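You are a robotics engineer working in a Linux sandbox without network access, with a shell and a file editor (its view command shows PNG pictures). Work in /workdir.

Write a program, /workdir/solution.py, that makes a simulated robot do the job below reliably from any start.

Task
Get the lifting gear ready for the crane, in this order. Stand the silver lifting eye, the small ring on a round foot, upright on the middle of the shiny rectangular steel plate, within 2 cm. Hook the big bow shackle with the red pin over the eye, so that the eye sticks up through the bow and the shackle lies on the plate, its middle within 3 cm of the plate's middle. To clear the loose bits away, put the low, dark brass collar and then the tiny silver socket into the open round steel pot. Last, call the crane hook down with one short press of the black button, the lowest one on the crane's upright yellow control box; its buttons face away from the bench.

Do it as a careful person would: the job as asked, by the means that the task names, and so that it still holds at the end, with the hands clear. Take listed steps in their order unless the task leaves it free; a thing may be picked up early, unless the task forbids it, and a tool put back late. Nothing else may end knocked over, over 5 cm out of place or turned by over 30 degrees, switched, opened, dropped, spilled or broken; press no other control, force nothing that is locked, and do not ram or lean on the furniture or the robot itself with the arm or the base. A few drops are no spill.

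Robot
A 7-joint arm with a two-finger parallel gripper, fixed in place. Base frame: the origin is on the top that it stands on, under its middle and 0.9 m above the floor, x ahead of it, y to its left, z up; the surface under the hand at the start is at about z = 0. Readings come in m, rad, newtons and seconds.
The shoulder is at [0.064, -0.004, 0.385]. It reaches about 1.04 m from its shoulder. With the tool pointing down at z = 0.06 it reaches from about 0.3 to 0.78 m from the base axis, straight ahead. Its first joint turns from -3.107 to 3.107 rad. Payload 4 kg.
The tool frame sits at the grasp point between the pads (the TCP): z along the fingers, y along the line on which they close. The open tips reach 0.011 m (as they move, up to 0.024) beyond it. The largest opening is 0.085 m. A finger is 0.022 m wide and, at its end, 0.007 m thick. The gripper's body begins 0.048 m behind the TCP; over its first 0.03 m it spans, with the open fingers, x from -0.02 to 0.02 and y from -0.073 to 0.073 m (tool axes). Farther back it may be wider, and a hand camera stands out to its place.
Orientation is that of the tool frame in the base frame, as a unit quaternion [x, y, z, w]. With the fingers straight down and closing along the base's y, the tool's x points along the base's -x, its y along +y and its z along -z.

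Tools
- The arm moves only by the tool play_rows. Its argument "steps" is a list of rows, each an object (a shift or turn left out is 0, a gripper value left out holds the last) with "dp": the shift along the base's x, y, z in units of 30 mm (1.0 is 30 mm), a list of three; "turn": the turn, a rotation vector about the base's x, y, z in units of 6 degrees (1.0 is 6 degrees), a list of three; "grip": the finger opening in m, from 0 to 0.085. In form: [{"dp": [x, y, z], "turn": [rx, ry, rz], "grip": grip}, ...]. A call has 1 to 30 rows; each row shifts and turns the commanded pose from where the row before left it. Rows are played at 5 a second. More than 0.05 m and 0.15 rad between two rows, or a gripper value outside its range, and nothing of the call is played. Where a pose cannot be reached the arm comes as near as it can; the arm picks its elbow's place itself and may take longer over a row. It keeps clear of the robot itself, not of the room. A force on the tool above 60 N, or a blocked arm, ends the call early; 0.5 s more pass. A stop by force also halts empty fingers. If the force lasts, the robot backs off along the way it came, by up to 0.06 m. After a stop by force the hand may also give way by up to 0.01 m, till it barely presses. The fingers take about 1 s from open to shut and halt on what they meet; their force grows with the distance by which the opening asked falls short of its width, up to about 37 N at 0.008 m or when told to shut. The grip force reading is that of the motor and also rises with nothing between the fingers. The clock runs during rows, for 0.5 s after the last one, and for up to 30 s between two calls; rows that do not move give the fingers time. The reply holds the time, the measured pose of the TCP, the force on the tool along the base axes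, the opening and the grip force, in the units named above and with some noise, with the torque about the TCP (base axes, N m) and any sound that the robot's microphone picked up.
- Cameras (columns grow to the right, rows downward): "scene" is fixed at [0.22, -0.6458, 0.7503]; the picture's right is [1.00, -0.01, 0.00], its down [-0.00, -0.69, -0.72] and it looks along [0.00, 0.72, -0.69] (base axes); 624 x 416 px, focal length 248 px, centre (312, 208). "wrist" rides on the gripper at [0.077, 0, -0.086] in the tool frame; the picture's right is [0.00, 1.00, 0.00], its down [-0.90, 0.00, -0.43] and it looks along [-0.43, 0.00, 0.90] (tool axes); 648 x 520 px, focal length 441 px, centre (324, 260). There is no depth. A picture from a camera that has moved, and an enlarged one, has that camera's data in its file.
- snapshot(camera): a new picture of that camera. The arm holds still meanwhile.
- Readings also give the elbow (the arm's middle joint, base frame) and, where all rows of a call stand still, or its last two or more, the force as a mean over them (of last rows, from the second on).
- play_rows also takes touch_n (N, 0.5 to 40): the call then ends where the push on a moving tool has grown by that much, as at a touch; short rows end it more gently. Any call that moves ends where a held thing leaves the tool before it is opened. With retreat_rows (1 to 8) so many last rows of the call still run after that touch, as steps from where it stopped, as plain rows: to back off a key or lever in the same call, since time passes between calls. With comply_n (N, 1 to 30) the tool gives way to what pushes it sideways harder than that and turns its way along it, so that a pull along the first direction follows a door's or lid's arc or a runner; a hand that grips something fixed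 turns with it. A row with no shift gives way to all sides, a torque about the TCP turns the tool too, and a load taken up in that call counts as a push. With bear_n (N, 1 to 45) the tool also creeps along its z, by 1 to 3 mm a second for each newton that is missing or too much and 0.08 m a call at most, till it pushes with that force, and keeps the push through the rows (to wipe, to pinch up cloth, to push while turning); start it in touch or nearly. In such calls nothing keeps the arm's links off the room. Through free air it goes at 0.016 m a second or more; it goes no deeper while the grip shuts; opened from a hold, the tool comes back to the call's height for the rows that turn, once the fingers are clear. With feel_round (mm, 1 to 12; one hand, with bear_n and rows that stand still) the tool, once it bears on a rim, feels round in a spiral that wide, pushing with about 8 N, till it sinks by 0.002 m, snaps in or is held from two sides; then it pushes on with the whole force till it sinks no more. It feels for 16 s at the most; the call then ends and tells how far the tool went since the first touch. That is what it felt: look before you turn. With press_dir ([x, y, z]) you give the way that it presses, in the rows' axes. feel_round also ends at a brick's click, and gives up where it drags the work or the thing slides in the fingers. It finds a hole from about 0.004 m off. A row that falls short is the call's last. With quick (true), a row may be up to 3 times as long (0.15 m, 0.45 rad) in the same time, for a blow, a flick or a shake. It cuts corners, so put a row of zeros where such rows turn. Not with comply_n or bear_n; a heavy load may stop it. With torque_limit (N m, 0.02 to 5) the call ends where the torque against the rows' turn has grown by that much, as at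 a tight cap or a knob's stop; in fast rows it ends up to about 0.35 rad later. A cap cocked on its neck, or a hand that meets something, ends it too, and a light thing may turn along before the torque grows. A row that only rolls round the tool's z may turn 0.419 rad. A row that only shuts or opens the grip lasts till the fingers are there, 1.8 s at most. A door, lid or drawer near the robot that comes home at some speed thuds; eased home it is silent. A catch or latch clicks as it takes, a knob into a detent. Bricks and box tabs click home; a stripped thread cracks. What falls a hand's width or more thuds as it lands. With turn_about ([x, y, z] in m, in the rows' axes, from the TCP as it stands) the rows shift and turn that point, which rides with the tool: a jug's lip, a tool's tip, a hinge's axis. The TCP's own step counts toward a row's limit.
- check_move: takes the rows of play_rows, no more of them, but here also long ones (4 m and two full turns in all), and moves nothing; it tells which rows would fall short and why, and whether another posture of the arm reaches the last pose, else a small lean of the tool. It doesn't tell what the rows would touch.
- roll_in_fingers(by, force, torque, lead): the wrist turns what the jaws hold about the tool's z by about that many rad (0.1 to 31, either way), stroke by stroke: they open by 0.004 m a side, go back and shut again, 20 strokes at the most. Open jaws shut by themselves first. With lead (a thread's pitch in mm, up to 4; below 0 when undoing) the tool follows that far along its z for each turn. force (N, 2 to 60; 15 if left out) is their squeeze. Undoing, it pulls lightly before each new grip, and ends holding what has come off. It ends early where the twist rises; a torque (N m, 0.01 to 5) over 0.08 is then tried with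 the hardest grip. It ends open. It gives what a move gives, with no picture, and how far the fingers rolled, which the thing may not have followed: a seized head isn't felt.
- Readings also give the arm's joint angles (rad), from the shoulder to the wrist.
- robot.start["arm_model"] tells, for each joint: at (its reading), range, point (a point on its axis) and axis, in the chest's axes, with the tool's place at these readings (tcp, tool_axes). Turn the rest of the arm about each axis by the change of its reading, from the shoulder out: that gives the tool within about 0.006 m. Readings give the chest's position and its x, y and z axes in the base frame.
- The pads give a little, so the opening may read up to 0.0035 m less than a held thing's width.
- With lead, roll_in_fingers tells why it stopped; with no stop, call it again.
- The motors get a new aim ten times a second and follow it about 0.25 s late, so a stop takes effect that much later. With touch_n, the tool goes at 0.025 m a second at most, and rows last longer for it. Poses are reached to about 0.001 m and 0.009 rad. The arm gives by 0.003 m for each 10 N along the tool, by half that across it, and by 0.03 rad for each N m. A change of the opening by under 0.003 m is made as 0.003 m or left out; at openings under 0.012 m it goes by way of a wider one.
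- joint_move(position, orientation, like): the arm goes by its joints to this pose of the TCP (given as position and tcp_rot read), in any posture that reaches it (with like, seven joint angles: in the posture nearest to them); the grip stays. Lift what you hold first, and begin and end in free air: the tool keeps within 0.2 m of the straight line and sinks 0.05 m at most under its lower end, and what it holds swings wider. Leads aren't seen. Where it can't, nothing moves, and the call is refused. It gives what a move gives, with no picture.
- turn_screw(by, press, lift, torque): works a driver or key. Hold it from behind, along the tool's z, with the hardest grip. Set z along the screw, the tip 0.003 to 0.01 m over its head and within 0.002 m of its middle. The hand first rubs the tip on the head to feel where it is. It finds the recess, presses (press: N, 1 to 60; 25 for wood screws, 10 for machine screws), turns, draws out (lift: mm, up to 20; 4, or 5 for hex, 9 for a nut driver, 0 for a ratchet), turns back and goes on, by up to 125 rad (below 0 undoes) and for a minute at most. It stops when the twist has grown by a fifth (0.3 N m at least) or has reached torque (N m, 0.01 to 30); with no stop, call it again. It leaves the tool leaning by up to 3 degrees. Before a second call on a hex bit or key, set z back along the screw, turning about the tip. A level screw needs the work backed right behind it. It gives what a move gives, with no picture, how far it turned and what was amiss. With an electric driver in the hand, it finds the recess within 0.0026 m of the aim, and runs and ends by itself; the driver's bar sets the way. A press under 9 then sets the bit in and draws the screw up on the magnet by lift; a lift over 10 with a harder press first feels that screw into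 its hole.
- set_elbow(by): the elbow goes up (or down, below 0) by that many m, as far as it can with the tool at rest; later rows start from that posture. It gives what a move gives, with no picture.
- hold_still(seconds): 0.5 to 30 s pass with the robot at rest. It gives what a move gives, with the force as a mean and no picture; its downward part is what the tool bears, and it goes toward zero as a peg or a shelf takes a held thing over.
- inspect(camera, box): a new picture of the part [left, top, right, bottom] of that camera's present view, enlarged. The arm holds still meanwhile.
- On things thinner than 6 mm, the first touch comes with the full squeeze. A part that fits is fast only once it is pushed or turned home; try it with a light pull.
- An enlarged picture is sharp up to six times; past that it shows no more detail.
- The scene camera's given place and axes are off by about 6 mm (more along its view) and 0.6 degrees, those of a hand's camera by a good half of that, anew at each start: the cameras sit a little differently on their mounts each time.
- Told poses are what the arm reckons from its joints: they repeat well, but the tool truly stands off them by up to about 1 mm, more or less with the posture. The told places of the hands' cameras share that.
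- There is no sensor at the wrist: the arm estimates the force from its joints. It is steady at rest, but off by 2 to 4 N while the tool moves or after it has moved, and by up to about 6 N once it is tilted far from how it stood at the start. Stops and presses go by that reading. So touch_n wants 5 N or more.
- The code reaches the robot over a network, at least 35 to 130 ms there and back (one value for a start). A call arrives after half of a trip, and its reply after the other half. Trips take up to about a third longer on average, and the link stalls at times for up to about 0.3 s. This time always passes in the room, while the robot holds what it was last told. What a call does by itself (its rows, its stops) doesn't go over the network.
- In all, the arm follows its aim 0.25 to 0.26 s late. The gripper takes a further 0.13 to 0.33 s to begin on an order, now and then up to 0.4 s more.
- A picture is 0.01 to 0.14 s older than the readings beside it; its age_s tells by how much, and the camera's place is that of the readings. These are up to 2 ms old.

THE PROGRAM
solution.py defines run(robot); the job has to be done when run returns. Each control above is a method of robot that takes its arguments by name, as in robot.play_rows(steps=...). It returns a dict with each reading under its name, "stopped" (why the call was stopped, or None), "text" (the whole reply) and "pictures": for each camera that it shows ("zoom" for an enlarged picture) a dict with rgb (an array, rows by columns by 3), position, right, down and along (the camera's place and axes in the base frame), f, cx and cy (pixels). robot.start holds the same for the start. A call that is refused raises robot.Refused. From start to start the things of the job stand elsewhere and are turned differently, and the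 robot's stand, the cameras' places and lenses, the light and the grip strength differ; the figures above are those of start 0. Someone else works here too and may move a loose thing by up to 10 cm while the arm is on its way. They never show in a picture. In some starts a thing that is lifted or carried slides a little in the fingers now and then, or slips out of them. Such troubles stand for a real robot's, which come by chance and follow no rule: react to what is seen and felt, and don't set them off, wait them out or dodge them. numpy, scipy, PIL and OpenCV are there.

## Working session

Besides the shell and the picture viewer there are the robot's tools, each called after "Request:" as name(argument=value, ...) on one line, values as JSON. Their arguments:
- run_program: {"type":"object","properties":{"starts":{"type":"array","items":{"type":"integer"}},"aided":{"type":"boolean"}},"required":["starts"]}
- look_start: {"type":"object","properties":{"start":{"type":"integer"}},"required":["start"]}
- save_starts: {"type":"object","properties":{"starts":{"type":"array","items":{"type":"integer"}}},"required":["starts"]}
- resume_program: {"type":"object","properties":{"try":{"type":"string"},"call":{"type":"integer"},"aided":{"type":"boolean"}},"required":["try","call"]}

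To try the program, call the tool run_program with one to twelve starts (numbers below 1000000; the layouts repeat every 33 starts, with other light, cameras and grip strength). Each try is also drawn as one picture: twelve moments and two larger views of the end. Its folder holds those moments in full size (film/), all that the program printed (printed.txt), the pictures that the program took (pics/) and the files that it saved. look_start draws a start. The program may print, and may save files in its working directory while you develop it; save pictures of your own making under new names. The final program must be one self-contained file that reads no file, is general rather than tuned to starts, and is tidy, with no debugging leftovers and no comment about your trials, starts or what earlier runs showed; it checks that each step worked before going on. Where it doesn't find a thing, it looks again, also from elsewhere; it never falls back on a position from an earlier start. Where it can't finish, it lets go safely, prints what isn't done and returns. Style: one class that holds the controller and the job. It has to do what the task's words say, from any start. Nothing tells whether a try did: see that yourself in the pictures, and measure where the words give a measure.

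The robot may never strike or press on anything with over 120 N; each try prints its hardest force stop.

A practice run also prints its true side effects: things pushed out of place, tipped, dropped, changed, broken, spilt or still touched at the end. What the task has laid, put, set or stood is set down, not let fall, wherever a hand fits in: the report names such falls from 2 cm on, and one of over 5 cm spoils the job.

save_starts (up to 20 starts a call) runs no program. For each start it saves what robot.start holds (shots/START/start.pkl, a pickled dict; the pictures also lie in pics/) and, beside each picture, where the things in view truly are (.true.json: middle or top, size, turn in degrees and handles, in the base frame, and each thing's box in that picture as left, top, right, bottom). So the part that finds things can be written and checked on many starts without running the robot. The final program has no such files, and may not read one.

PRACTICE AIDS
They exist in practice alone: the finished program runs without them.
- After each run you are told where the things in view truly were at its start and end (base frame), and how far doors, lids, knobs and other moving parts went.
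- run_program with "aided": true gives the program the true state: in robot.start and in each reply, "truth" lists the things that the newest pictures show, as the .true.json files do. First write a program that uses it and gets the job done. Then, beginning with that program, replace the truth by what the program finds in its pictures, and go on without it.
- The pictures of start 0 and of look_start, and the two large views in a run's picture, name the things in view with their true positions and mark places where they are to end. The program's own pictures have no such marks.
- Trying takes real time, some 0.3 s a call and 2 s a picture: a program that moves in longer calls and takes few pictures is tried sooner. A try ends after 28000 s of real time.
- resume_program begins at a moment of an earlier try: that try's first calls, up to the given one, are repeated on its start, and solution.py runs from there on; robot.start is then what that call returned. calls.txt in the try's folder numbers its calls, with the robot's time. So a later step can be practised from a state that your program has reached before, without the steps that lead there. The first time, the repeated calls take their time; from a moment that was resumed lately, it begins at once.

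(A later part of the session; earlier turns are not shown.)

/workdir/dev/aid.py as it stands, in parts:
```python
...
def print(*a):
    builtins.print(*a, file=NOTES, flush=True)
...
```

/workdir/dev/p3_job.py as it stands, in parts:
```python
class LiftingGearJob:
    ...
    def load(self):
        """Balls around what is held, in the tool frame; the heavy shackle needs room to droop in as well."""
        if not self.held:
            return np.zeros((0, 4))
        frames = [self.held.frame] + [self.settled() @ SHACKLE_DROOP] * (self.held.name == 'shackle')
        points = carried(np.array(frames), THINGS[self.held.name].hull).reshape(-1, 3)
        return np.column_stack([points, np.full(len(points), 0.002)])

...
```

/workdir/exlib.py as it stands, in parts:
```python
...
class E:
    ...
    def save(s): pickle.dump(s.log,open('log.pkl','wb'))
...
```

View /workdir/runs/029_start5009/film.png

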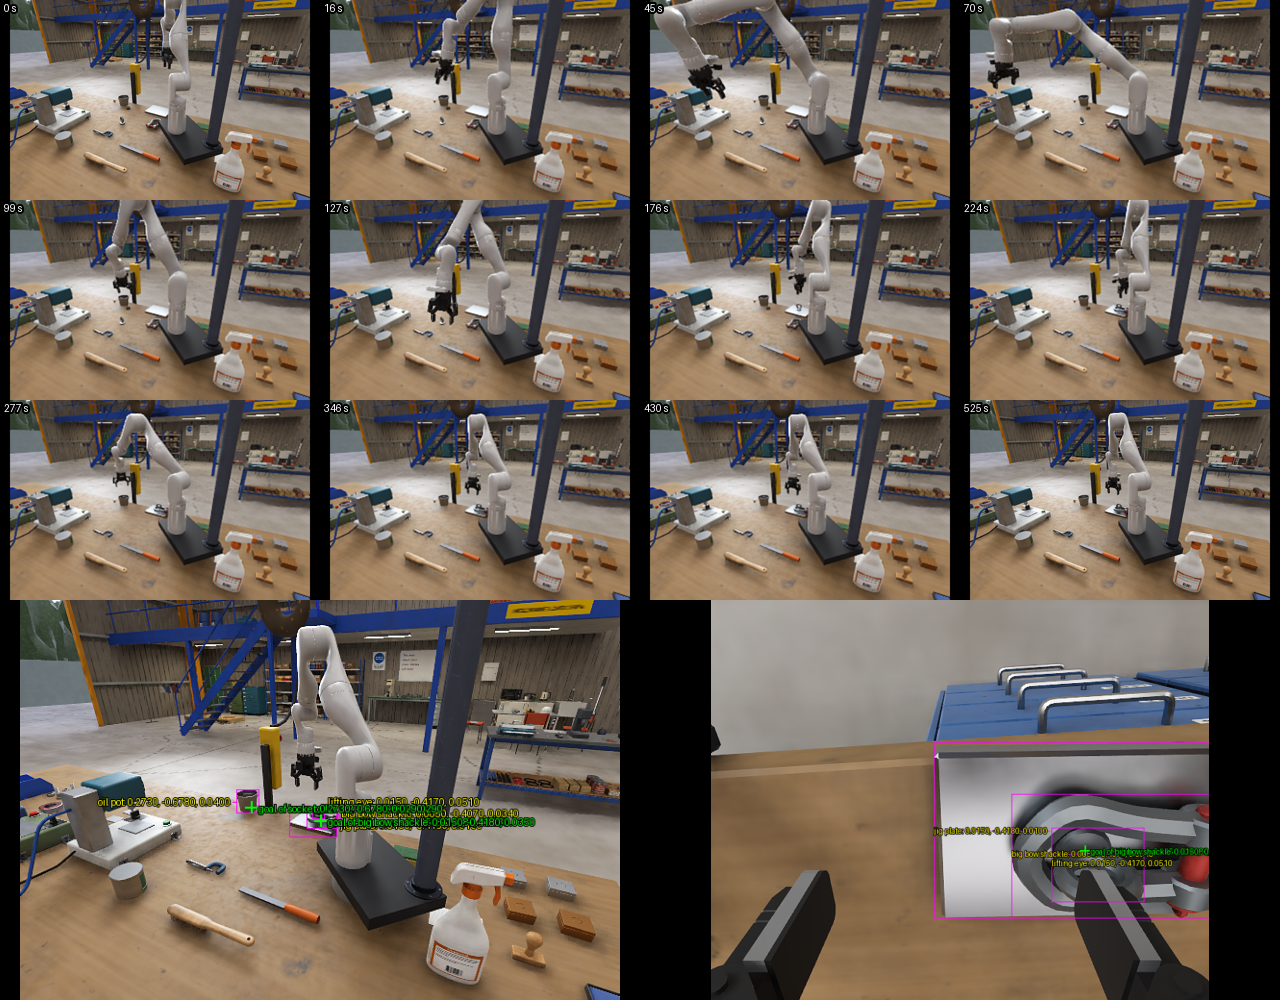

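```bash
cd /workdir; cat > mont.py <<'E'
import sys,glob,json,numpy as np
from PIL import Image,ImageDraw
run=sys.argv[1]; a,b=int(sys.argv[2]),int(sys.argv[3]); W=int(sys.argv[4]) if len(sys.argv)>4 else 6
fs=[f for f in sorted(glob.glob(f'runs/{run}/pics/*.png')) if a<=int(f.split('/')[-1][:3])<=b]
w,h=1500//W,int(1500//W*0.8)
im=Image.new('RGB',(W*w,h*((len(fs)+W-1)//W)))
for i,f in enumerate(fs):
    t=Image.open(f).convert('RGB').resize((w,h)); j=json.load(open(f[:-4]+'.json'))
    p,al=np.array(j['position']),np.array(j['along']); q=p-al*p[2]/al[2]
    ImageDraw.Draw(t).text((2,2),f.split('/')[-1][:-4]+' %.2f %.2f'%(q[0],q[1]),fill=(255,255,0))
    im.paste(t,((i%W)*w,(i//W)*h))
im.save('view/m.png'); print(len(fs))
E
sed -n 150,215p runs/029_start5009/calls.txt | tr '\n' ';'; python mont.py 029_start5009 170 262 7
```

```text
150 265.9 s play_rows;151 267.1 s play_rows;152 269.2 s play_rows;153 270.8 s play_rows;154 276.9 s play_rows;155 276.9 s snapshot;156 277.0 s inspect;157 277.1 s inspect;158 278.7 s play_rows;159 278.7 s snapshot;160 278.8 s inspect;161 282.1 s play_rows;162 282.1 s snapshot;163 282.2 s inspect;164 284.4 s play_rows;165 286.7 s play_rows;166 286.8 s snapshot;167 286.8 s inspect;168 289.1 s play_rows;169 290.1 s play_rows;170 290.1 s snapshot;171 290.2 s inspect;172 292.5 s play_rows;173 294.9 s play_rows;174 294.9 s snapshot;175 295.0 s inspect;176 296.4 s play_rows;177 298.4 s play_rows;178 298.4 s snapshot;179 298.5 s inspect;180 299.9 s play_rows;181 301.8 s play_rows;182 301.9 s snapshot;183 302.0 s inspect;184 303.5 s play_rows;185 305.4 s play_rows;186 305.5 s snapshot;187 305.5 s inspect;188 307.8 s play_rows;189 309.0 s play_rows;190 309.0 s snapshot;191 309.1 s inspect;192 311.4 s hold_still;193 314.9 s play_rows;194 315.0 s snapshot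;195 315.1 s inspect;196 318.6 s play_rows;197 318.6 s snapshot;198 318.7 s inspect;199 321.5 s play_rows;200 323.9 s play_rows;201 323.9 s snapshot;202 324.0 s inspect;203 325.2 s play_rows;204 327.1 s play_rows;205 327.2 s snapshot;206 327.2 s inspect;207 329.3 s play_rows;208 330.4 s play_rows;209 330.5 s snapshot;210 330.6 s inspect;211 332.6 s play_rows;212 334.8 s play_rows;213 334.8 s snapshot;214 334.9 s inspect;215 336.3 s play_rows;40
```

View /workdir/view/m.png

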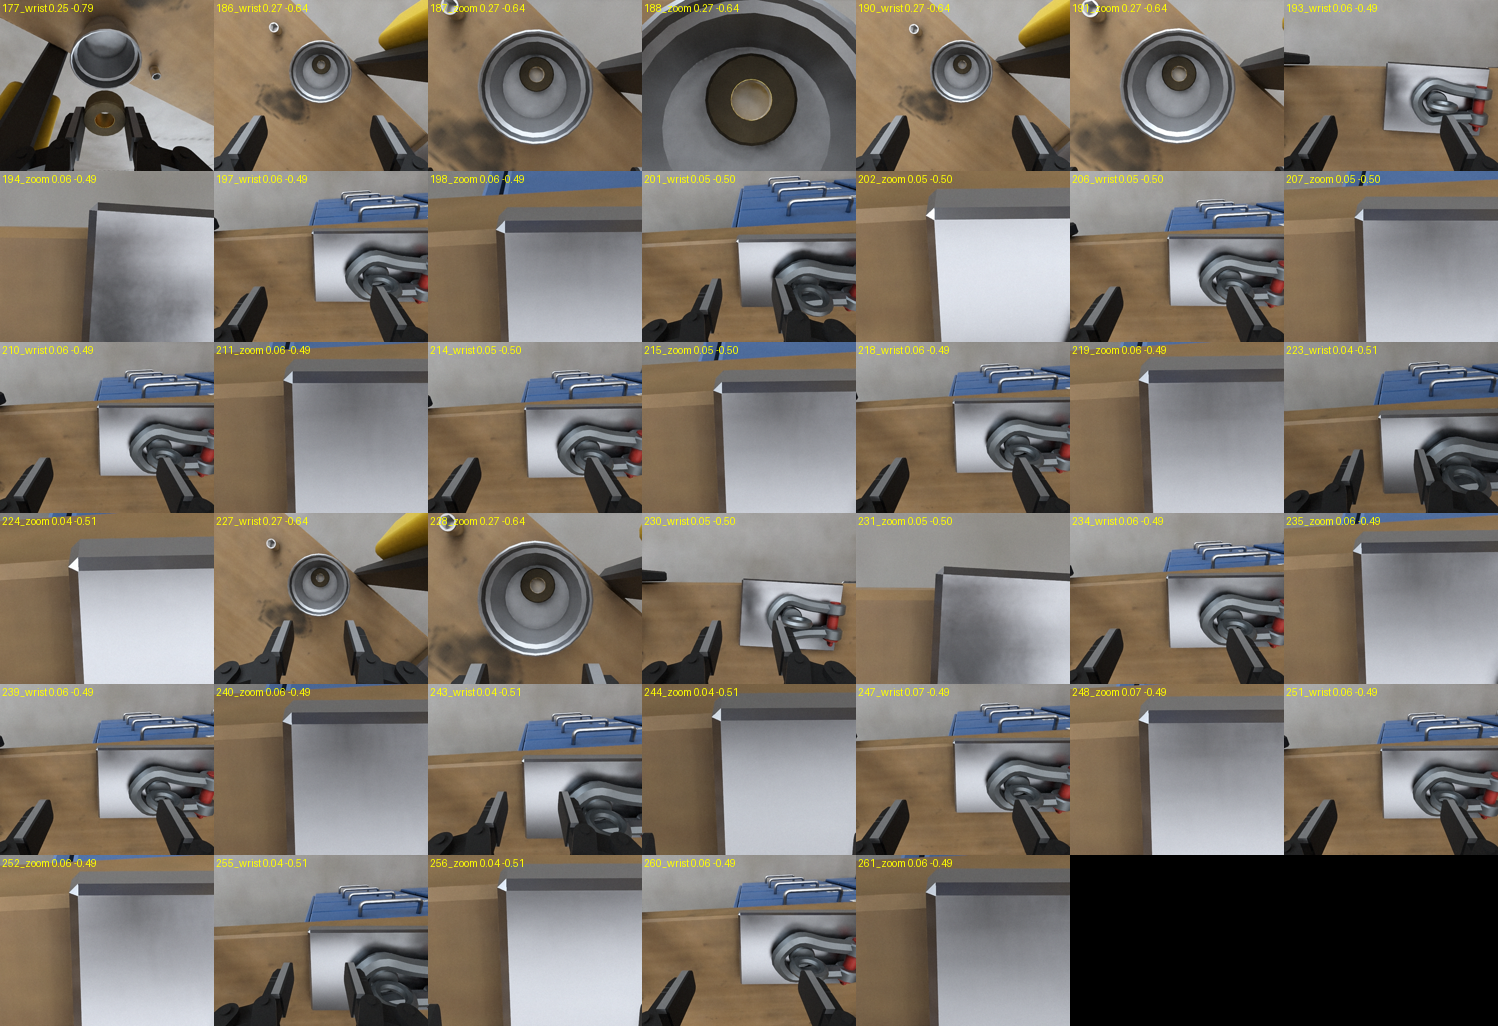

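```bash
cd /workdir; python mont.py 029_start5009 7 76 7
```

```text
36
```

View /workdir/view/m.png

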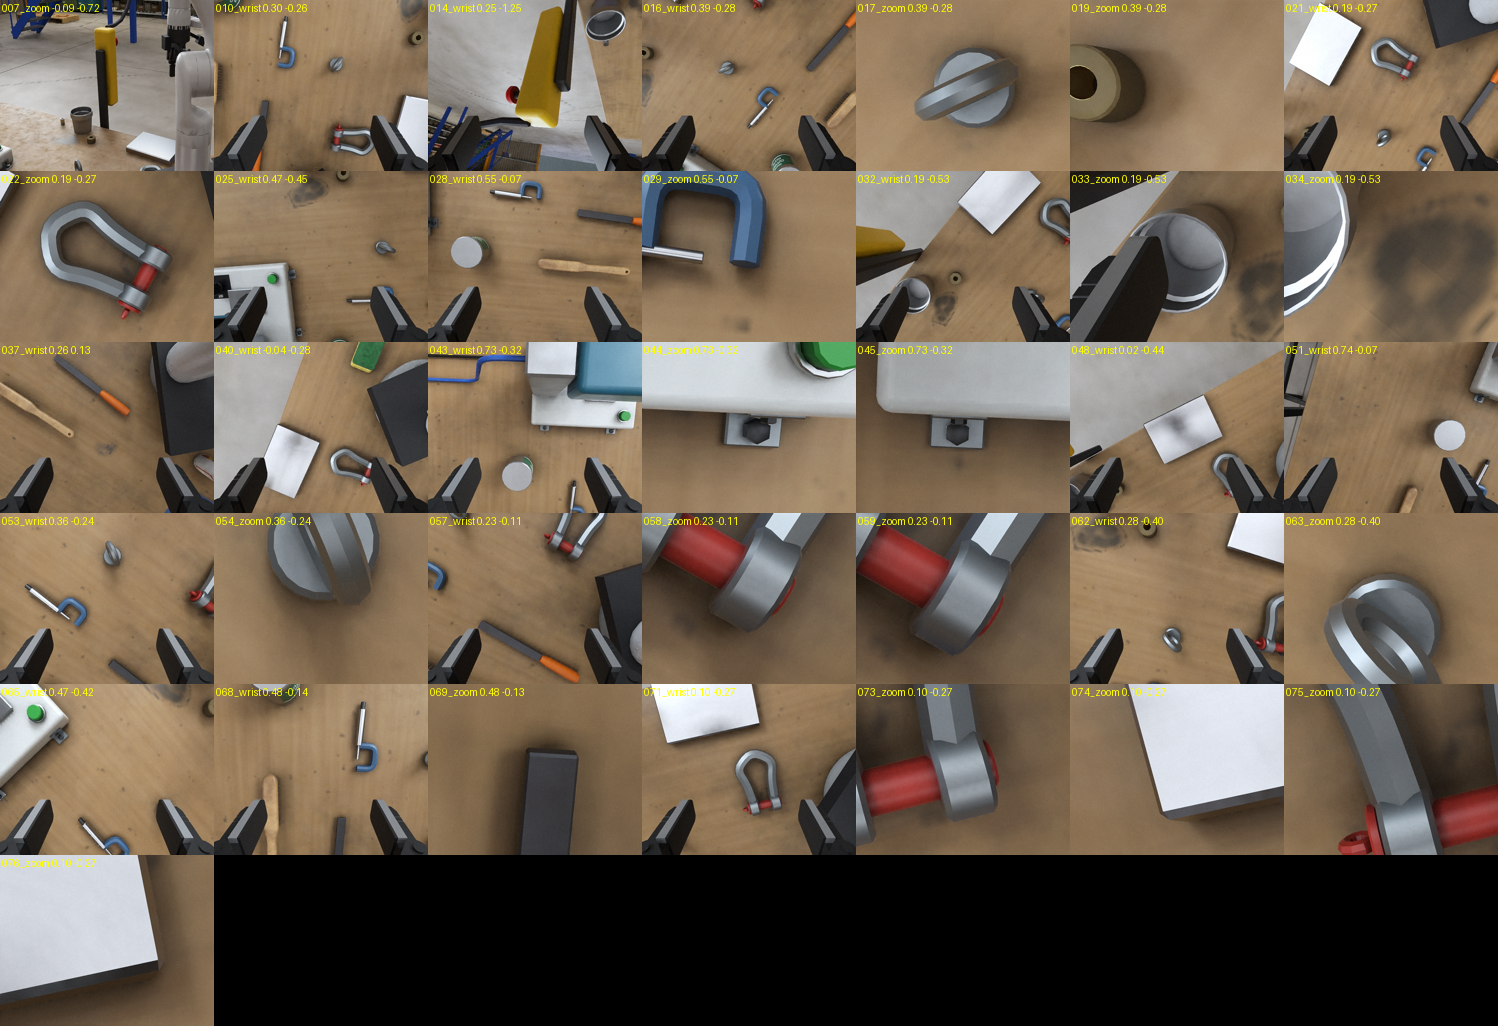

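```bash
cd /workdir; cat dev/p2_vision.py; cat dev/p2_models.py
```

```text
# ---------------------------------------------------------------- pictures

EDGE_CONTRAST = 0.025
BENEFIT_OF_DOUBT = 0.1
LEAK_LIMIT = 0.1
LEANS = 0.35 * np.array([(0, 0, 0), (1, 0, 0), (-1, 0, 0), (0, 1, 0), (0, -1, 0), (0, 0, 1), (0, 0, -1)])
HUE_TINT_LIGHT = np.float32([[1, -1 / 2, 1 / 3], [0, 1, 1 / 3], [-1, -1 / 2, 1 / 3]])
CELL = 0.005
CLUTTER_PROBES, CLUTTER_TOPS = (0.003, 0.022, 0.045), np.array([0.02, 0.045, 0.07, 0.27])
GROUND = np.dstack([*np.meshgrid(*[np.arange(-220, 221) * CELL] * 2), np.zeros((441, 441))])


def picture_from(told, correction=np.eye(4)):
    """A picture with its camera; the correction moves that from its told pose to its true one."""
    camera = correction @ pose(told['position'], np.column_stack([told['right'], told['down'], told['along']]))
    logs = np.log(told['rgb'].astype(np.float32) + 12)
    return SimpleNamespace(
        logs=logs, colours=cv2.GaussianBlur(logs, None, 0.7) @ HUE_TINT_LIGHT, place=place_of(camera),
        axes=camera[:3, :3], focus=told['f'], centre=np.array([told['cx'], told['cy']]) - 0.5,
        size=np.array(logs.shape[1::-1]), clear=np.ones(logs.shape[:2], np.uint8), fields={})


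def wood_colour(picture):
    """The colour of the bench: the commonest warm one around the robot."""
    colours = sample(picture.colours, pixels_of(picture, GROUND[::3, ::3]))[length(GROUND[::3, ::3]) < 0.8]
    colours = colours[(abs(colours[:, 0] - 0.5) < 0.45) & (abs(colours[:, 1] - 0.045) < 0.06)]
    return np.median(colours[colours[:, 0] > np.percentile(colours[:, 0], 90) - 0.15], 0)


def stuffs(picture, wood):
    """Masks of what the picture shows, told apart by how their colours differ from the wood's."""
    hue, tint, light = np.moveaxis(picture.colours - wood, -1, 0)
    plain = (abs(tint) < 0.13) & (light > -0.9)
    masks = {'wood': plain & (abs(hue) < 0.27), 'steel': plain & (abs(hue + 0.52) < 0.25), 'dark': light < -0.9,
             'red': tint < -0.22, 'yellow': (hue > 0.5) & (tint > 0.33)}
    return {stuff: np.float32(mask & (picture.clear > 0)) for stuff, mask in masks.items()}


def pixels_of(picture, points):
    seen = (points - picture.place) @ picture.axes
    return picture.centre + picture.focus * seen[..., :2] / np.maximum(seen[..., 2:], 0.01)


def zoom_at(picture, point):
    """Pixels per metre at a point."""
    return picture.focus / max((point - picture.place) @ picture.axes[:, 2], 0.01)


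def sample(image, pixels):
    """An image's values at any array of pixels; 0 outside it."""
    flat = pixels.reshape(-1, 2).astype(np.float32)
    rows = np.vstack([flat, np.zeros((512 - len(flat) % 512, 2), np.float32)]).reshape(-1, 512, 2)
    values = cv2.remap(image, rows, None, cv2.INTER_LINEAR).reshape(-1, *image.shape[2:])
    return values[:len(flat)].reshape(pixels.shape[:-1] + image.shape[2:])


def cover(picture, frame, balls):
    """Marks what lies behind the hull of some balls, given in a frame, as hidden."""
    circle = level(np.arange(8) * np.pi / 4) @ picture.axes.T
    rims = pixels_of(picture, carried(frame, balls[:, :3])[:, None] + balls[:, 3, None, None] * circle)
    cv2.fillConvexPoly(picture.clear, cv2.convexHull(rims.reshape(-1, 2).astype(np.int32)), 0)


def silhouette(picture, body, frame, border=0.0):
    mask = np.zeros_like(picture.clear)
    for triangle in np.int32(pixels_of(picture, carried(frame, body.mesh)) * 8):
        cv2.fillConvexPoly(mask, triangle, 1, shift=3)
    return cv2.distanceTransform(1 - mask, cv2.DIST_L2, 3) <= border * zoom_at(picture, place_of(frame))


def looks_right(picture, wood, body, frame):
    """Whether the picture has the body's colours where the body would be."""
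    inside, masks = silhouette(picture, body, frame) & (picture.clear > 0), stuffs(picture, wood)
    return inside.any() and all(low <= masks[stuff][inside].mean() <= high for stuff, (low, high) in body.looks.items())


def shrunk(mask, border):
    return cv2.distanceTransform(np.uint8(mask), cv2.DIST_L2, 3) > border


def edge_field(picture, blur):
    """The edges at a blur (in pixels): cosine and sine of twice their angle, and what is in view."""
    octave = max(0, round(2 * np.log2(blur)))
    if octave not in picture.fields:
        size = np.maximum(picture.size / 2 ** (max(octave - 1, 0) / 2), 8).astype(int)
        sigma = 2 ** (min(octave, 1) / 2)
        smooth = cv2.GaussianBlur(cv2.resize(picture.logs, size, interpolation=cv2.INTER_AREA), None, sigma)
        right, down = (cv2.Scharr(smooth, cv2.CV_32F, *way) * (sigma / 32) for way in ((1, 0), (0, 1)))
        xx, xy, yy = (right * right).sum(-1), (right * down).sum(-1), (down * down).sum(-1)
        clear = cv2.erode(cv2.resize(picture.clear, size, interpolation=cv2.INTER_NEAREST), np.ones((5, 5)))
        field = np.dstack([xx - yy, 2 * xy]) / (xx + yy + EDGE_CONTRAST ** 2)[..., None]
        field = np.dstack([cv2.GaussianBlur(field, None, 0.6 * sigma), np.ones_like(xx)]) * clear[..., None]
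        picture.fields[octave] = field, size / picture.size
    return picture.fields[octave]


def hidden(mesh, camera, points):
    """Which of the points a mesh hides from a camera."""
    corners, rays = mesh - camera, points - camera
    planes = np.cross(corners, np.roll(corners, 1, 1))
    planes = np.float32(planes / ((planes[:, 0] * corners[:, 1]).sum(-1)[:, None, None] + 1e-20))
    shares = planes.reshape(-1, 3) @ np.float32(rays * (1 - 0.002 / length(rays)[:, None])).T
    first, second, third = shares[::3], shares[1::3], shares[2::3]
    return ((first > 0) & (second > 0) & (third > 0) & (first + second + third > 1)).any(0)


def outline(picture, body, frame, screens=()):
    """Points on the edges that a body shows to the camera, with the edges' normals and weights."""
    camera = carried(np.linalg.inv(frame), picture.place)
    facing = np.einsum('efi,ei->ef', body.faces, body.points - camera) > 0
    rim = facing[:, 0] != facing[:, 1]
    chosen = np.flatnonzero(rim | body.sharp)
    chosen = chosen[~hidden(body.mesh, camera, body.points[chosen])]
    points = body.points[chosen]
    steps = np.diff(pixels_of(picture, carried(frame, np.stack([points, points + body.spans[chosen]]))), axis=0)[0]
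    weights = length(steps) * np.where(rim[chosen], 1, 0.6)
    weights /= weights.sum() + 1e-9
    for mesh in screens:
        weights[hidden(mesh, picture.place, carried(frame, points))] = 0
    return points, bearing(steps) + np.pi / 2, weights


def response(picture, pixels, normals, blur):
    """How clearly the picture shows an edge with that normal at each pixel, and whether that is in view."""
    field, scale = edge_field(picture, blur)
    found = sample(field, (pixels + 0.5) * scale - 0.5)
    return found[..., 0] * np.cos(2 * normals) + found[..., 1] * np.sin(2 * normals), found[..., 2]


def agreement(picture, edges, frames, blur):
    """How well the picture bears out these edges at each pose: about 1 if fully, 0 by chance."""
    points, normals, weights = edges
    shown, in_view = response(picture, pixels_of(picture, carried(frames, points)), normals, blur)
    return shown @ weights / np.maximum(in_view @ weights * 0.85 + 0.15, 0.6)


def leak(picture, bare, body, frame, edge=0.3):
    """The share of a body's rim at which the picture shows neither so clear an edge nor bare ground beside it."""
    points, normals, weights = outline(picture, body, frame)
    pixels, reach = pixels_of(picture, carried(frame, points)), body.step * zoom_at(picture, place_of(frame))
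    shown, in_view = response(picture, pixels, normals, 0.2 * reach)
    beside = pixels + np.multiply.outer([-1, 1], level(normals)[:, :2]) * (reach + 1)
    outside = (sample(np.uint8(~silhouette(picture, body, frame)) & picture.clear, beside) > 0) & (in_view > 0.5)
    leaking = (outside & (sample(bare, beside) < 0.5)).any(0) & (shown < edge)
    return weights @ leaking / (weights @ outside.any(0) + 1e-9)


def own_agreement(picture, body, frame, others):
    """The agreement of a body's edges if those behind or along the other (body, frame) pairs count for nothing."""
    points, normals, weights = outline(picture, body, frame)
    points, zoom = carried(frame, points), zoom_at(picture, place_of(frame))
    pixels = pixels_of(picture, points)
    shown, in_view = response(picture, pixels, normals, 0.1 * body.step * zoom)
    for other, there in others:
        theirs, across, _ = outline(picture, other, there)
        apart = (pixels[:, None] - pixels_of(picture, carried(there, theirs))) / zoom
        shared = ((abs((apart * level(across)[:, :2]).sum(-1)) < 0.003) & (length(apart) < 0.003 + other.step / 2)
                  & (np.cos(2 * (normals[:, None] - across)) > 0.8))
        shown[shared.any(1) | hidden(carried(there, other.mesh), picture.place, points)] = 0
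    return shown @ weights / max(in_view @ weights, 0.6)


def fit(pictures, body, frame, play, coarse, fine, axes=np.eye(3), screens=(), grounded=False):
    """Moves a body, by about play along and about the axes, onto its edges; returns its pose and score.

    Many poses are tried on edges blurred by coarse; the best few are drawn onto ever finer ones.
    A grounded body keeps its lowest point at the same height.
    """
    play, middle = np.array(play, float), carried(frame, body.middle)
    zooms = [zoom_at(picture, middle) for picture in pictures]

    def moved(changes):
        changes = changes * play
        frames = pose(middle + changes[..., :3] @ axes.T, rotation(changes[..., 3:] @ axes.T)) @ pose(-middle) @ frame
        return shifted(frames, (bottom(body, frame) - bottom(body, frames))[..., None] * UP) if grounded else frames

    def views_at(change):
        return [(picture, outline(picture, body, moved(change), screens), zoom)
                for picture, zoom in zip(pictures, zooms)]

    def score(views, changes, blur):
        return np.mean([agreement(picture, edges, moved(changes), blur * zoom) for picture, edges, zoom in views], 0)

    def draw(views, change, blur):
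        frames, rows, misses = moved(change + np.vstack([np.zeros(6), 0.01 * np.eye(6)])), [], []
        for picture, (points, normals, weights), zoom in views:
            pixels, across = pixels_of(picture, carried(frames, points)), level(normals)[:, :2]
            reach, offsets = max(blur * zoom, 1), np.linspace(-3, 3, 13)
            shown = response(picture, pixels[0] + reach * offsets[:, None, None] * across, normals, reach)[0]
            pull = np.maximum(shown.T, 0) ** 2 * np.exp(-offsets ** 2 / 8)
            trust = np.sqrt(400 * weights * pull.max(1))
            rows.append(trust[:, None] * ((pixels[1:] - pixels[0]) * across).sum(-1).T * 100 / reach)
            misses.append(trust * 1.5 * (pull @ offsets) / (pull.sum(1) + 1e-6))
        rows, misses = np.vstack(rows + [np.eye(6)]), np.hstack(misses + [-change])
        return np.clip(change + np.linalg.solve(rows.T @ rows, rows.T @ misses), -1.5, 1.5)

    spread = play * np.repeat([1, body.size.max() / 3], 3) / coarse
    pool = RANDOM.uniform(-1, 1, (int(min(np.prod(np.maximum(1.5 * spread, 1)), 4000)) + 20, 6))
    pool[0] = 0
    scores, results = score(views_at(pool[0]), pool, coarse), []
    while len(results) < 4 and scores.max() > -1:
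        change = pool[scores.argmax()] * (play > 0)
        scores[length((pool - change) * spread) < 3] = -1
        for blur in np.geomspace(coarse, fine, 3):
            views = views_at(change)
            for _ in range(3):
                change = draw(views, change, blur)
        results.append((moved(change), score(views, change, fine)))
    return max(results, key=lambda result: result[1])


def scan(picture, bare, body, lying, places):
    """The likeliest few poses of a resting body among many places, by its edges and the bare ground around it."""
    yaws = np.arange(0, lying.period + 1e-6, 2.5 * body.step / body.size.max())
    turns, scores = upright(np.zeros(3), yaws) @ lying.frame, np.zeros((len(places), len(yaws)))
    tiles = np.floor(places / (0.04 + 0.4 * body.step / body.size[2])) @ [1000, 1, 0]
    for members in (np.flatnonzero(tiles == tile) for tile in np.unique(tiles)):
        middle = places[members].mean(0)
        reach = body.step * zoom_at(picture, middle)
        for column, turn in enumerate(turns):
            frames = shifted(turn, places[members])
            points, normals, weights = outline(picture, body, shifted(turn, middle))
            ways = np.int32(normals % np.pi * 2)
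            weights = weights / np.sqrt(np.bincount(ways, weights)[ways] + 1e-9)
            few = np.searchsorted(np.cumsum(weights), np.linspace(0, weights.sum(), 60, endpoint=False))
            edges = points[few], normals[few], np.full(60, 1 / 60)
            corners, outward = pixels_of(picture, carried(frames, body.hull)), level(np.arange(16) * np.pi / 8)[:, :2]
            rim = corners[:, (corners[0] @ outward.T).argmax(0)]
            in_view = sample(picture.clear, rim).mean(-1) > 0.65
            around = sample(bare + 1 - picture.clear, rim + 1.5 * reach * outward).mean(-1)
            scores[members, column] = in_view * (agreement(picture, edges, frames, reach / 2) + 0.6 * (around - 1))
    frames = []
    while len(frames) < 4 and scores.max(initial=0) > 0.15:
        row, column = np.unravel_index(scores.argmax(), scores.shape)
        frames.append(shifted(turns[column], places[row]))
        scores[length(places - places[row]) < 0.6 * body.size[1]] = 0
    return frames


def box_in(picture):
    """The control box's frame, from its yellow and from the bench's edge behind it, or None."""
    masks, places = stuffs(picture, wood_colour(picture)), GROUND[::2, ::2].reshape(-1, 1, 3)
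    aside = level(bearing(places - picture.place) + np.pi / 2)

    def yellow(offsets):
        across, height = np.array(offsets).T[..., None]
        return sample(masks['yellow'], pixels_of(picture, places + across * aside + height * UP)).mean(-1)

    heights = np.linspace(0.095, 0.375, 12)
    scores = (yellow([(across, height) for across in (-0.025, 0, 0.025) for height in heights])
              - yellow([(across, height) for across in (-0.06, 0.06) for height in heights[::2]])
              - yellow([(0, 0.03), (0, 0.05), (0, 0.42), (0, 0.44)]))
    if scores.max() < 0.3:
        return None
    middle = places[scores.argmax(), 0]
    beyond = 1 - np.maximum(masks['wood'], cv2.dilate(masks['yellow'], np.ones((25, 25))))
    strip = np.array([(along, across, 0) for along in np.linspace(-1.1, 1.1, 80) for across in (0.008, 0.02, 0.04)])

    def cost(parameters):
        edge = upright(middle + level(parameters[:, 0] + np.pi / 2) * parameters[:, 1:], parameters[:, 0])
        inside, outside = (pixels_of(picture, carried(edge, strip * [1, side, 1])) for side in (1, -1))
        return -(sample(masks['wood'], inside) * sample(beyond, outside)).mean(-1)

    yaw = search(cost, [bearing(middle) - 0.3, -0.08], [bearing(middle) + 1.5, 0.14], count=600)[0]
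    return upright(middle, yaw) @ pose([0, -0.04, 0])


# ---------------------------------------------------------------- shapes

def skin(rings):
    """Triangles, in metres, that join successive closed rings of points given in millimetres."""
    rings = np.array(rings, float) / 1000
    lower, upper = rings[:-1], rings[1:]
    lower_next, upper_next = np.roll(lower, -1, 1), np.roll(upper, -1, 1)
    triangles = np.concatenate([np.stack([lower, lower_next, upper_next], -2),
                                np.stack([lower, upper_next, upper], -2)]).reshape(-1, 3, 3)
    return triangles[length(face_normals(triangles)) > 0.5]


def face_normals(mesh):
    normals = np.cross(mesh[:, 1] - mesh[:, 0], mesh[:, 2] - mesh[:, 0])
    return unit(normals * 1e6)


def turned(profile, frame=np.eye(4), sides=24):
    """A body of revolution about a frame's z, from its profile of (radius, height)."""
    circle = level(np.arange(sides) * 2 * np.pi / sides)
    return carried(frame, skin([radius * circle + height * UP for radius, height in profile]))


def bar(path, radius, sides):
    """A many-sided bar bent along a level path of (x, y)."""
    path = np.column_stack([path, np.zeros(len(path))])
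    left = np.cross(UP, unit(np.gradient(path, axis=0)))
    angles = np.arange(sides)[:, None] * 2 * np.pi / sides
    return skin([middle + radius * (np.cos(angles) * side + np.sin(angles) * UP) for middle, side in zip(path, left)])


def slab(xs, ys, zs):
    corners = np.array([(xs[0], ys[0], 0), (xs[1], ys[0], 0), (xs[1], ys[1], 0), (xs[0], ys[1], 0)])
    middle = np.zeros((4, 3)) + corners.mean(0)
    return skin([middle + zs[0] * UP, corners + zs[0] * UP, corners + zs[1] * UP, middle + zs[1] * UP])


def on_edge(place, angle=np.pi / 2):
    """A frame tipped about its x, so that its z points toward -y."""
    return pose(place, rotation([angle, 0, 0]))


def shackle_mesh():
    half = [(-52, 24), (-30, 25), (-10, 28), (6, 32.3), (20, 36), (32, 32.8), (41, 24), (49, 12)]
    bow = bar([(x, -y) for x, y in half] + [(52.3, 0)] + half[::-1], 11, 8)
    across = on_edge([-0.062, 0, 0])
    ears = [turned([(0, y - 9.3), (16.3, y - 9.3), (16.3, y + 9.3), (0, y + 9.3)], across, 16) for y in (-23, 23)]
    pin = turned([(9, -15), (9, 15)], across, 16)
    return carried(pose([0, 0, 0.0125], rotation([0, 0.06, 0])), np.concatenate([bow, pin] + ears))


def eye_mesh():
    ring = bar(20 * level(np.linspace(0, 2.2 * np.pi, 23) + 1.4 * np.pi)[:, :2], 6.5, 8)
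    foot = turned([(0, 0), (17.6, 0), (20, 2.4), (20, 10.1), (17.6, 12.5), (0, 12.5)])
    return np.concatenate([foot, carried(on_edge([0, 0, 0.0362]), ring)])


def box_mesh():
    corners = [(28.5, 59), (-28.5, 59), (-28.5, 20), (28.5, 20)]
    profile = [(0, 81), (5, 82.3), (8.7, 86), (10, 91), (10, 362), (8.7, 367), (5, 370.7), (0, 372)]
    rings = [[np.array([*corner, height]) + radius * level((quarter + share) * np.pi / 2)
              for quarter, corner in enumerate(corners) for share in np.linspace(0, 1, 5)]
             for radius, height in profile]
    core, post = slab((-28.5, 28.5), (20, 59), (81, 372)), slab((-16, 16), (69, 90.5), (-40, 300))
    keys = [turned([(12.5, -10), (12.5, 5), (0, 5)], on_edge([0, 0, height]), 16) for height in (0.16, 0.23)]
    stop = turned([(8.5, -10), (8.5, 24), (17, 24), (20.3, 30), (20.3, 34), (17, 40), (0, 40)],
                  on_edge([0, 0, 0.31]), 16)
    return np.concatenate([skin(rings), core, post, stop] + keys)


def shape(*meshes, step, **traits):
    """A body with its edges cut into pieces; step is the size of the details that it is known by."""
    mesh = np.concatenate(meshes)
    starts, ends = mesh.reshape(-1, 3), np.roll(mesh, -1, 1).reshape(-1, 3)
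    _, first, twins = np.unique(np.round((starts + ends) * 1e5 + 0.123), axis=0,
                                return_index=True, return_inverse=True)
    second = np.zeros_like(first)
    second[twins.ravel()] = np.arange(len(starts))
    faces = face_normals(mesh)[np.stack([first, second], 1) // 3]
    folds = (faces[:, 0] * faces[:, 1]).sum(-1)
    spans = (ends - starts)[first]
    pieces = np.ceil(length(spans) / (0.8 * step)).astype(int) * (folds < 0.9999)
    edge = np.repeat(np.arange(len(first)), pieces)
    share = np.concatenate([(np.arange(count) + 0.5) / count for count in pieces if count])
    directions = np.array(np.meshgrid(*[[-1.0, 0.01, 1.0]] * 3)).reshape(3, -1)
    return SimpleNamespace(
        mesh=mesh, points=starts[first][edge] + share[:, None] * spans[edge], spans=spans[edge] / pieces[edge, None],
        faces=faces[edge], sharp=folds[edge] < 0.72, hull=starts[np.unique((starts @ directions).argmax(0))],
        middle=(starts.min(0) + starts.max(0)) / 2, size=np.ptp(starts, axis=0), step=step, **traits)


def rest(period, *grips, frame=np.eye(4)):
    """A way for a thing to lie: the turn after which it looks the same, and how it is taken then."""
    return SimpleNamespace(period=period, grips=grips, frame=frame)


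def rest_of(body, frame):
    return max(body.rests, key=lambda lying: lying.frame[2, :3] @ frame[2, :3])


def bottom(body, frame):
    return carried(frame, body.hull)[..., 2].min(-1)


def laid(body, frame, floor):
    """The pose in which a body that is let go at this pose comes to rest on a floor."""
    lying = rest_of(body, frame).frame
    base = frame @ np.linalg.inv(lying)
    return upright(place_of(base) * [1, 1, 0] + floor * UP, yaw_of(base)) @ lying


def grip(spot, side, width, depth, spare=26, slack=5, waist=0, twist=0.02, lean=1.0):
    """A way to take a thing, from sizes in millimetres and a side in degrees.

    A spot of that width, give or take slack, goes so far up the pads, with the camera toward side.
    The fingers come down opened by spare more, and off the spot by waist along x, where there is more room.
    """
    return SimpleNamespace(spot=np.array(spot) / 1000, side=np.radians(side), width=width / 1000, depth=depth / 1000,
                           opening=min((width + spare) / 1000, OPEN), slack=slack / 1000, waist=waist / 1000,
                           twist=twist, lean=lean)


# For each thing, mark is the score that its edges need at a place where it was not expected,
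# and looks gives the least and the greatest share that a stuff has in its picture.
THINGS = {
    'plate': shape(slab((-97.5, 97.5), (-67.5, 67.5), (0, 20)), step=0.012, rounding=0.0, mark=0.78,
                   looks={'steel': (0.6, 1)}, rests=[rest(np.pi)]),
    'pot': shape(turned([(0, 0), (38, 0), (46, 63), (49.5, 63), (49.5, 79), (46.5, 79), (46.5, 62), (42, 62),
                         (35.5, 6.5), (0, 6.5)]), step=0.008, rounding=0.049, mark=0.62,
                 looks={'steel': (0.35, 1)}, rests=[rest(0)]),
    'shackle': shape(shackle_mesh(), step=0.008, rounding=0.02, mark=0.68,
                     looks={'steel': (0.5, 1), 'red': (0.025, 0.2)},
                     rests=[rest(2 * np.pi, grip((-26, 0, 16.5), 0, 75, 14.5, waist=-8, lean=0.15))]),
    'eye': shape(eye_mesh(), step=0.004, rounding=0.019, mark=0.56, looks={'steel': (0.5, 1)}, rests=[
        rest(np.pi, *[grip((0, 0, 50), side, 13, 21.5, lean=0.7) for side in (0, 180)]),
        rest(2 * np.pi, *[grip((0, -5, 13), side, 52, 10, spare=18, twist=0.4) for side in (90, -90)],
             frame=on_edge([0, 0.03, 0.022], 1.815)),
        rest(2 * np.pi, *[grip((0, -6, 25), side, 13, 6) for side in (90, -90)],
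             frame=on_edge([0, 0.03, 0.025]) @ upright([0, 0, 0], np.pi / 2))]),
    'collar': shape(turned([(8, 0), (18, 0), (18, 20), (8, 20), (8, 0)]), step=0.004, rounding=0.017, mark=0.62,
                    looks={'steel': (0, 0.4), 'red': (0, 0.1)}, rests=[
        rest(0, grip((0, 0, 15), 0, 34, 4, twist=4)),
        rest(np.pi, *[grip((0, 0, 29), side, 20, 8, twist=0.25, slack=7) for side in (0, 180)],
             *[grip((0, 0, 18), side, 35, 6, spare=13) for side in (90, -90)], frame=on_edge([0, 0.01, 0.018]))]),
    'socket': shape(turned([(0, 0), (8.7, 0), (9.3, 28), (7, 28), (7, 15), (0, 15)]), step=0.0025,
                    rounding=0.009, mark=0.56, looks={'steel': (0.15, 1), 'red': (0, 0.1)}, rests=[
        rest(0, grip((0, 0, 23), 0, 18, 5, twist=4)),
        rest(2 * np.pi, *[grip((0, 0, 9), side, 18, 6, twist=0.35, slack=9) for side in (90, -90)],
             *[grip((0, 0, 9), side, 28, 6, spare=16, slack=11) for side in (0, 180)],
             frame=on_edge([0, 0.014, 0.009]))]),
}
PLATE_TOP, POT_FLOOR = 0.02, 0.0065
POT_WALL = (POT_FLOOR, 0.062, 0.066, 0.079), (0.0355, 0.042, 0.0465, 0.0465)
EYE_IN_BOW = np.array([0.013, 0.0, 0.0])
SHACKLE_PIVOT = np.array([0.011, 0.0, 0.004])
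SHACKLE_DROOP = about([-0.026, 0.0, 0.0165], [0, 0.6, 0])

# Makeshift grips: for moving the shackle, a toppled eye or the pot to make room, and for bits that lie awkwardly.
DRAG_PLAY = np.array([0.2, 0.2, 0.8])
DRAG_GRIPS = [grip(spot, side + flip, 28, 8, spare=18, lean=0.8, slack=12) for flip in (0, 180)
              for spot, side in (((48, 0, 10), 90), ((20, 32, 11), 0), ((20, -32, 11), 0),
                                 ((-22, 26, 14), 8), ((-22, -26, 14), -8))]
END_GRIPS = [grip((0, 1.5, 8), side, 64, 6, spare=16, twist=0.2, slack=8) for side in (0, 180)]
RIM_GRIPS = [grip(48 * level(np.radians(angle)) + 79 * UP, angle + side, 4, 13, twist=0.1)
             for angle in range(0, 360, 30) for side in (90, -90)]
LOOSE_GRIPS = {'collar': [grip((0, 0, 20), 0, 30, 8, spare=22, slack=13, twist=4)],
               'socket': [grip((0, 0, 9), 0, 25, 6, spare=19, slack=12, twist=4)]}

PADS = shape(*[slab((-11, 11), ys, (-26.5, 10.7))
               for ys in ((-49.3, -44.2), (-44.1, -42.5), (42.5, 44.1), (44.2, 49.3))], step=0.0025)

# The robot's stand, in the base frame: extents along x, y and z, and the rounding of the corners.
STAND = [((-0.103, 0.133), (-0.133, 0.228), (0.05, 0.106)), ((-0.07, 0.13), (-0.12, 0.12), (0, 0.1), 0.09),
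         ((0.005, 0.115), (-0.055, 0.055), (0, 0.44), 0.055), ((-0.1, -0.02), (0.11, 0.19), (0, 1.5), 0.04)]

# The crane, in the frame of its control box: x along the bench's edge, y onto the bench.
CRANE = {
    'box': ((-0.04, 0.04), (0.008, 0.07), (0.079, 0.375), 0.01),
    'post': ((-0.018, 0.018), (0.06, 0.092), (-0.1, 0.305)),
    'button': ((-0.015, 0.015), (-0.007, 0.01), (0.145, 0.175)),
    'other button': ((-0.017, 0.017), (-0.008, 0.01), (0.213, 0.247)),
    'stop': ((-0.024, 0.024), (-0.043, 0.01), (0.286, 0.334)),
    'cable': ((-0.03, 0.03), (-0.5, 0.05), (0.34, 0.9)),
    'hook': ((-0.25, -0.01), (0.025, 0.105), (0.71, 1.5), 0.035),
}
LOWERED_HOOK = ((-0.25, -0.01), (0.025, 0.105), (0.63, 1.5), 0.035)
BOX = shape(box_mesh(), step=0.008)
BUTTON, WHITE_BUTTON = np.array([[0.0, -0.005, 0.16], [0.0, -0.005, 0.23]])
BENCH_EDGE = 0.085
```

```bash
cd /workdir; python mont.py 029_start5009 77 135 7
```

```text
21
```

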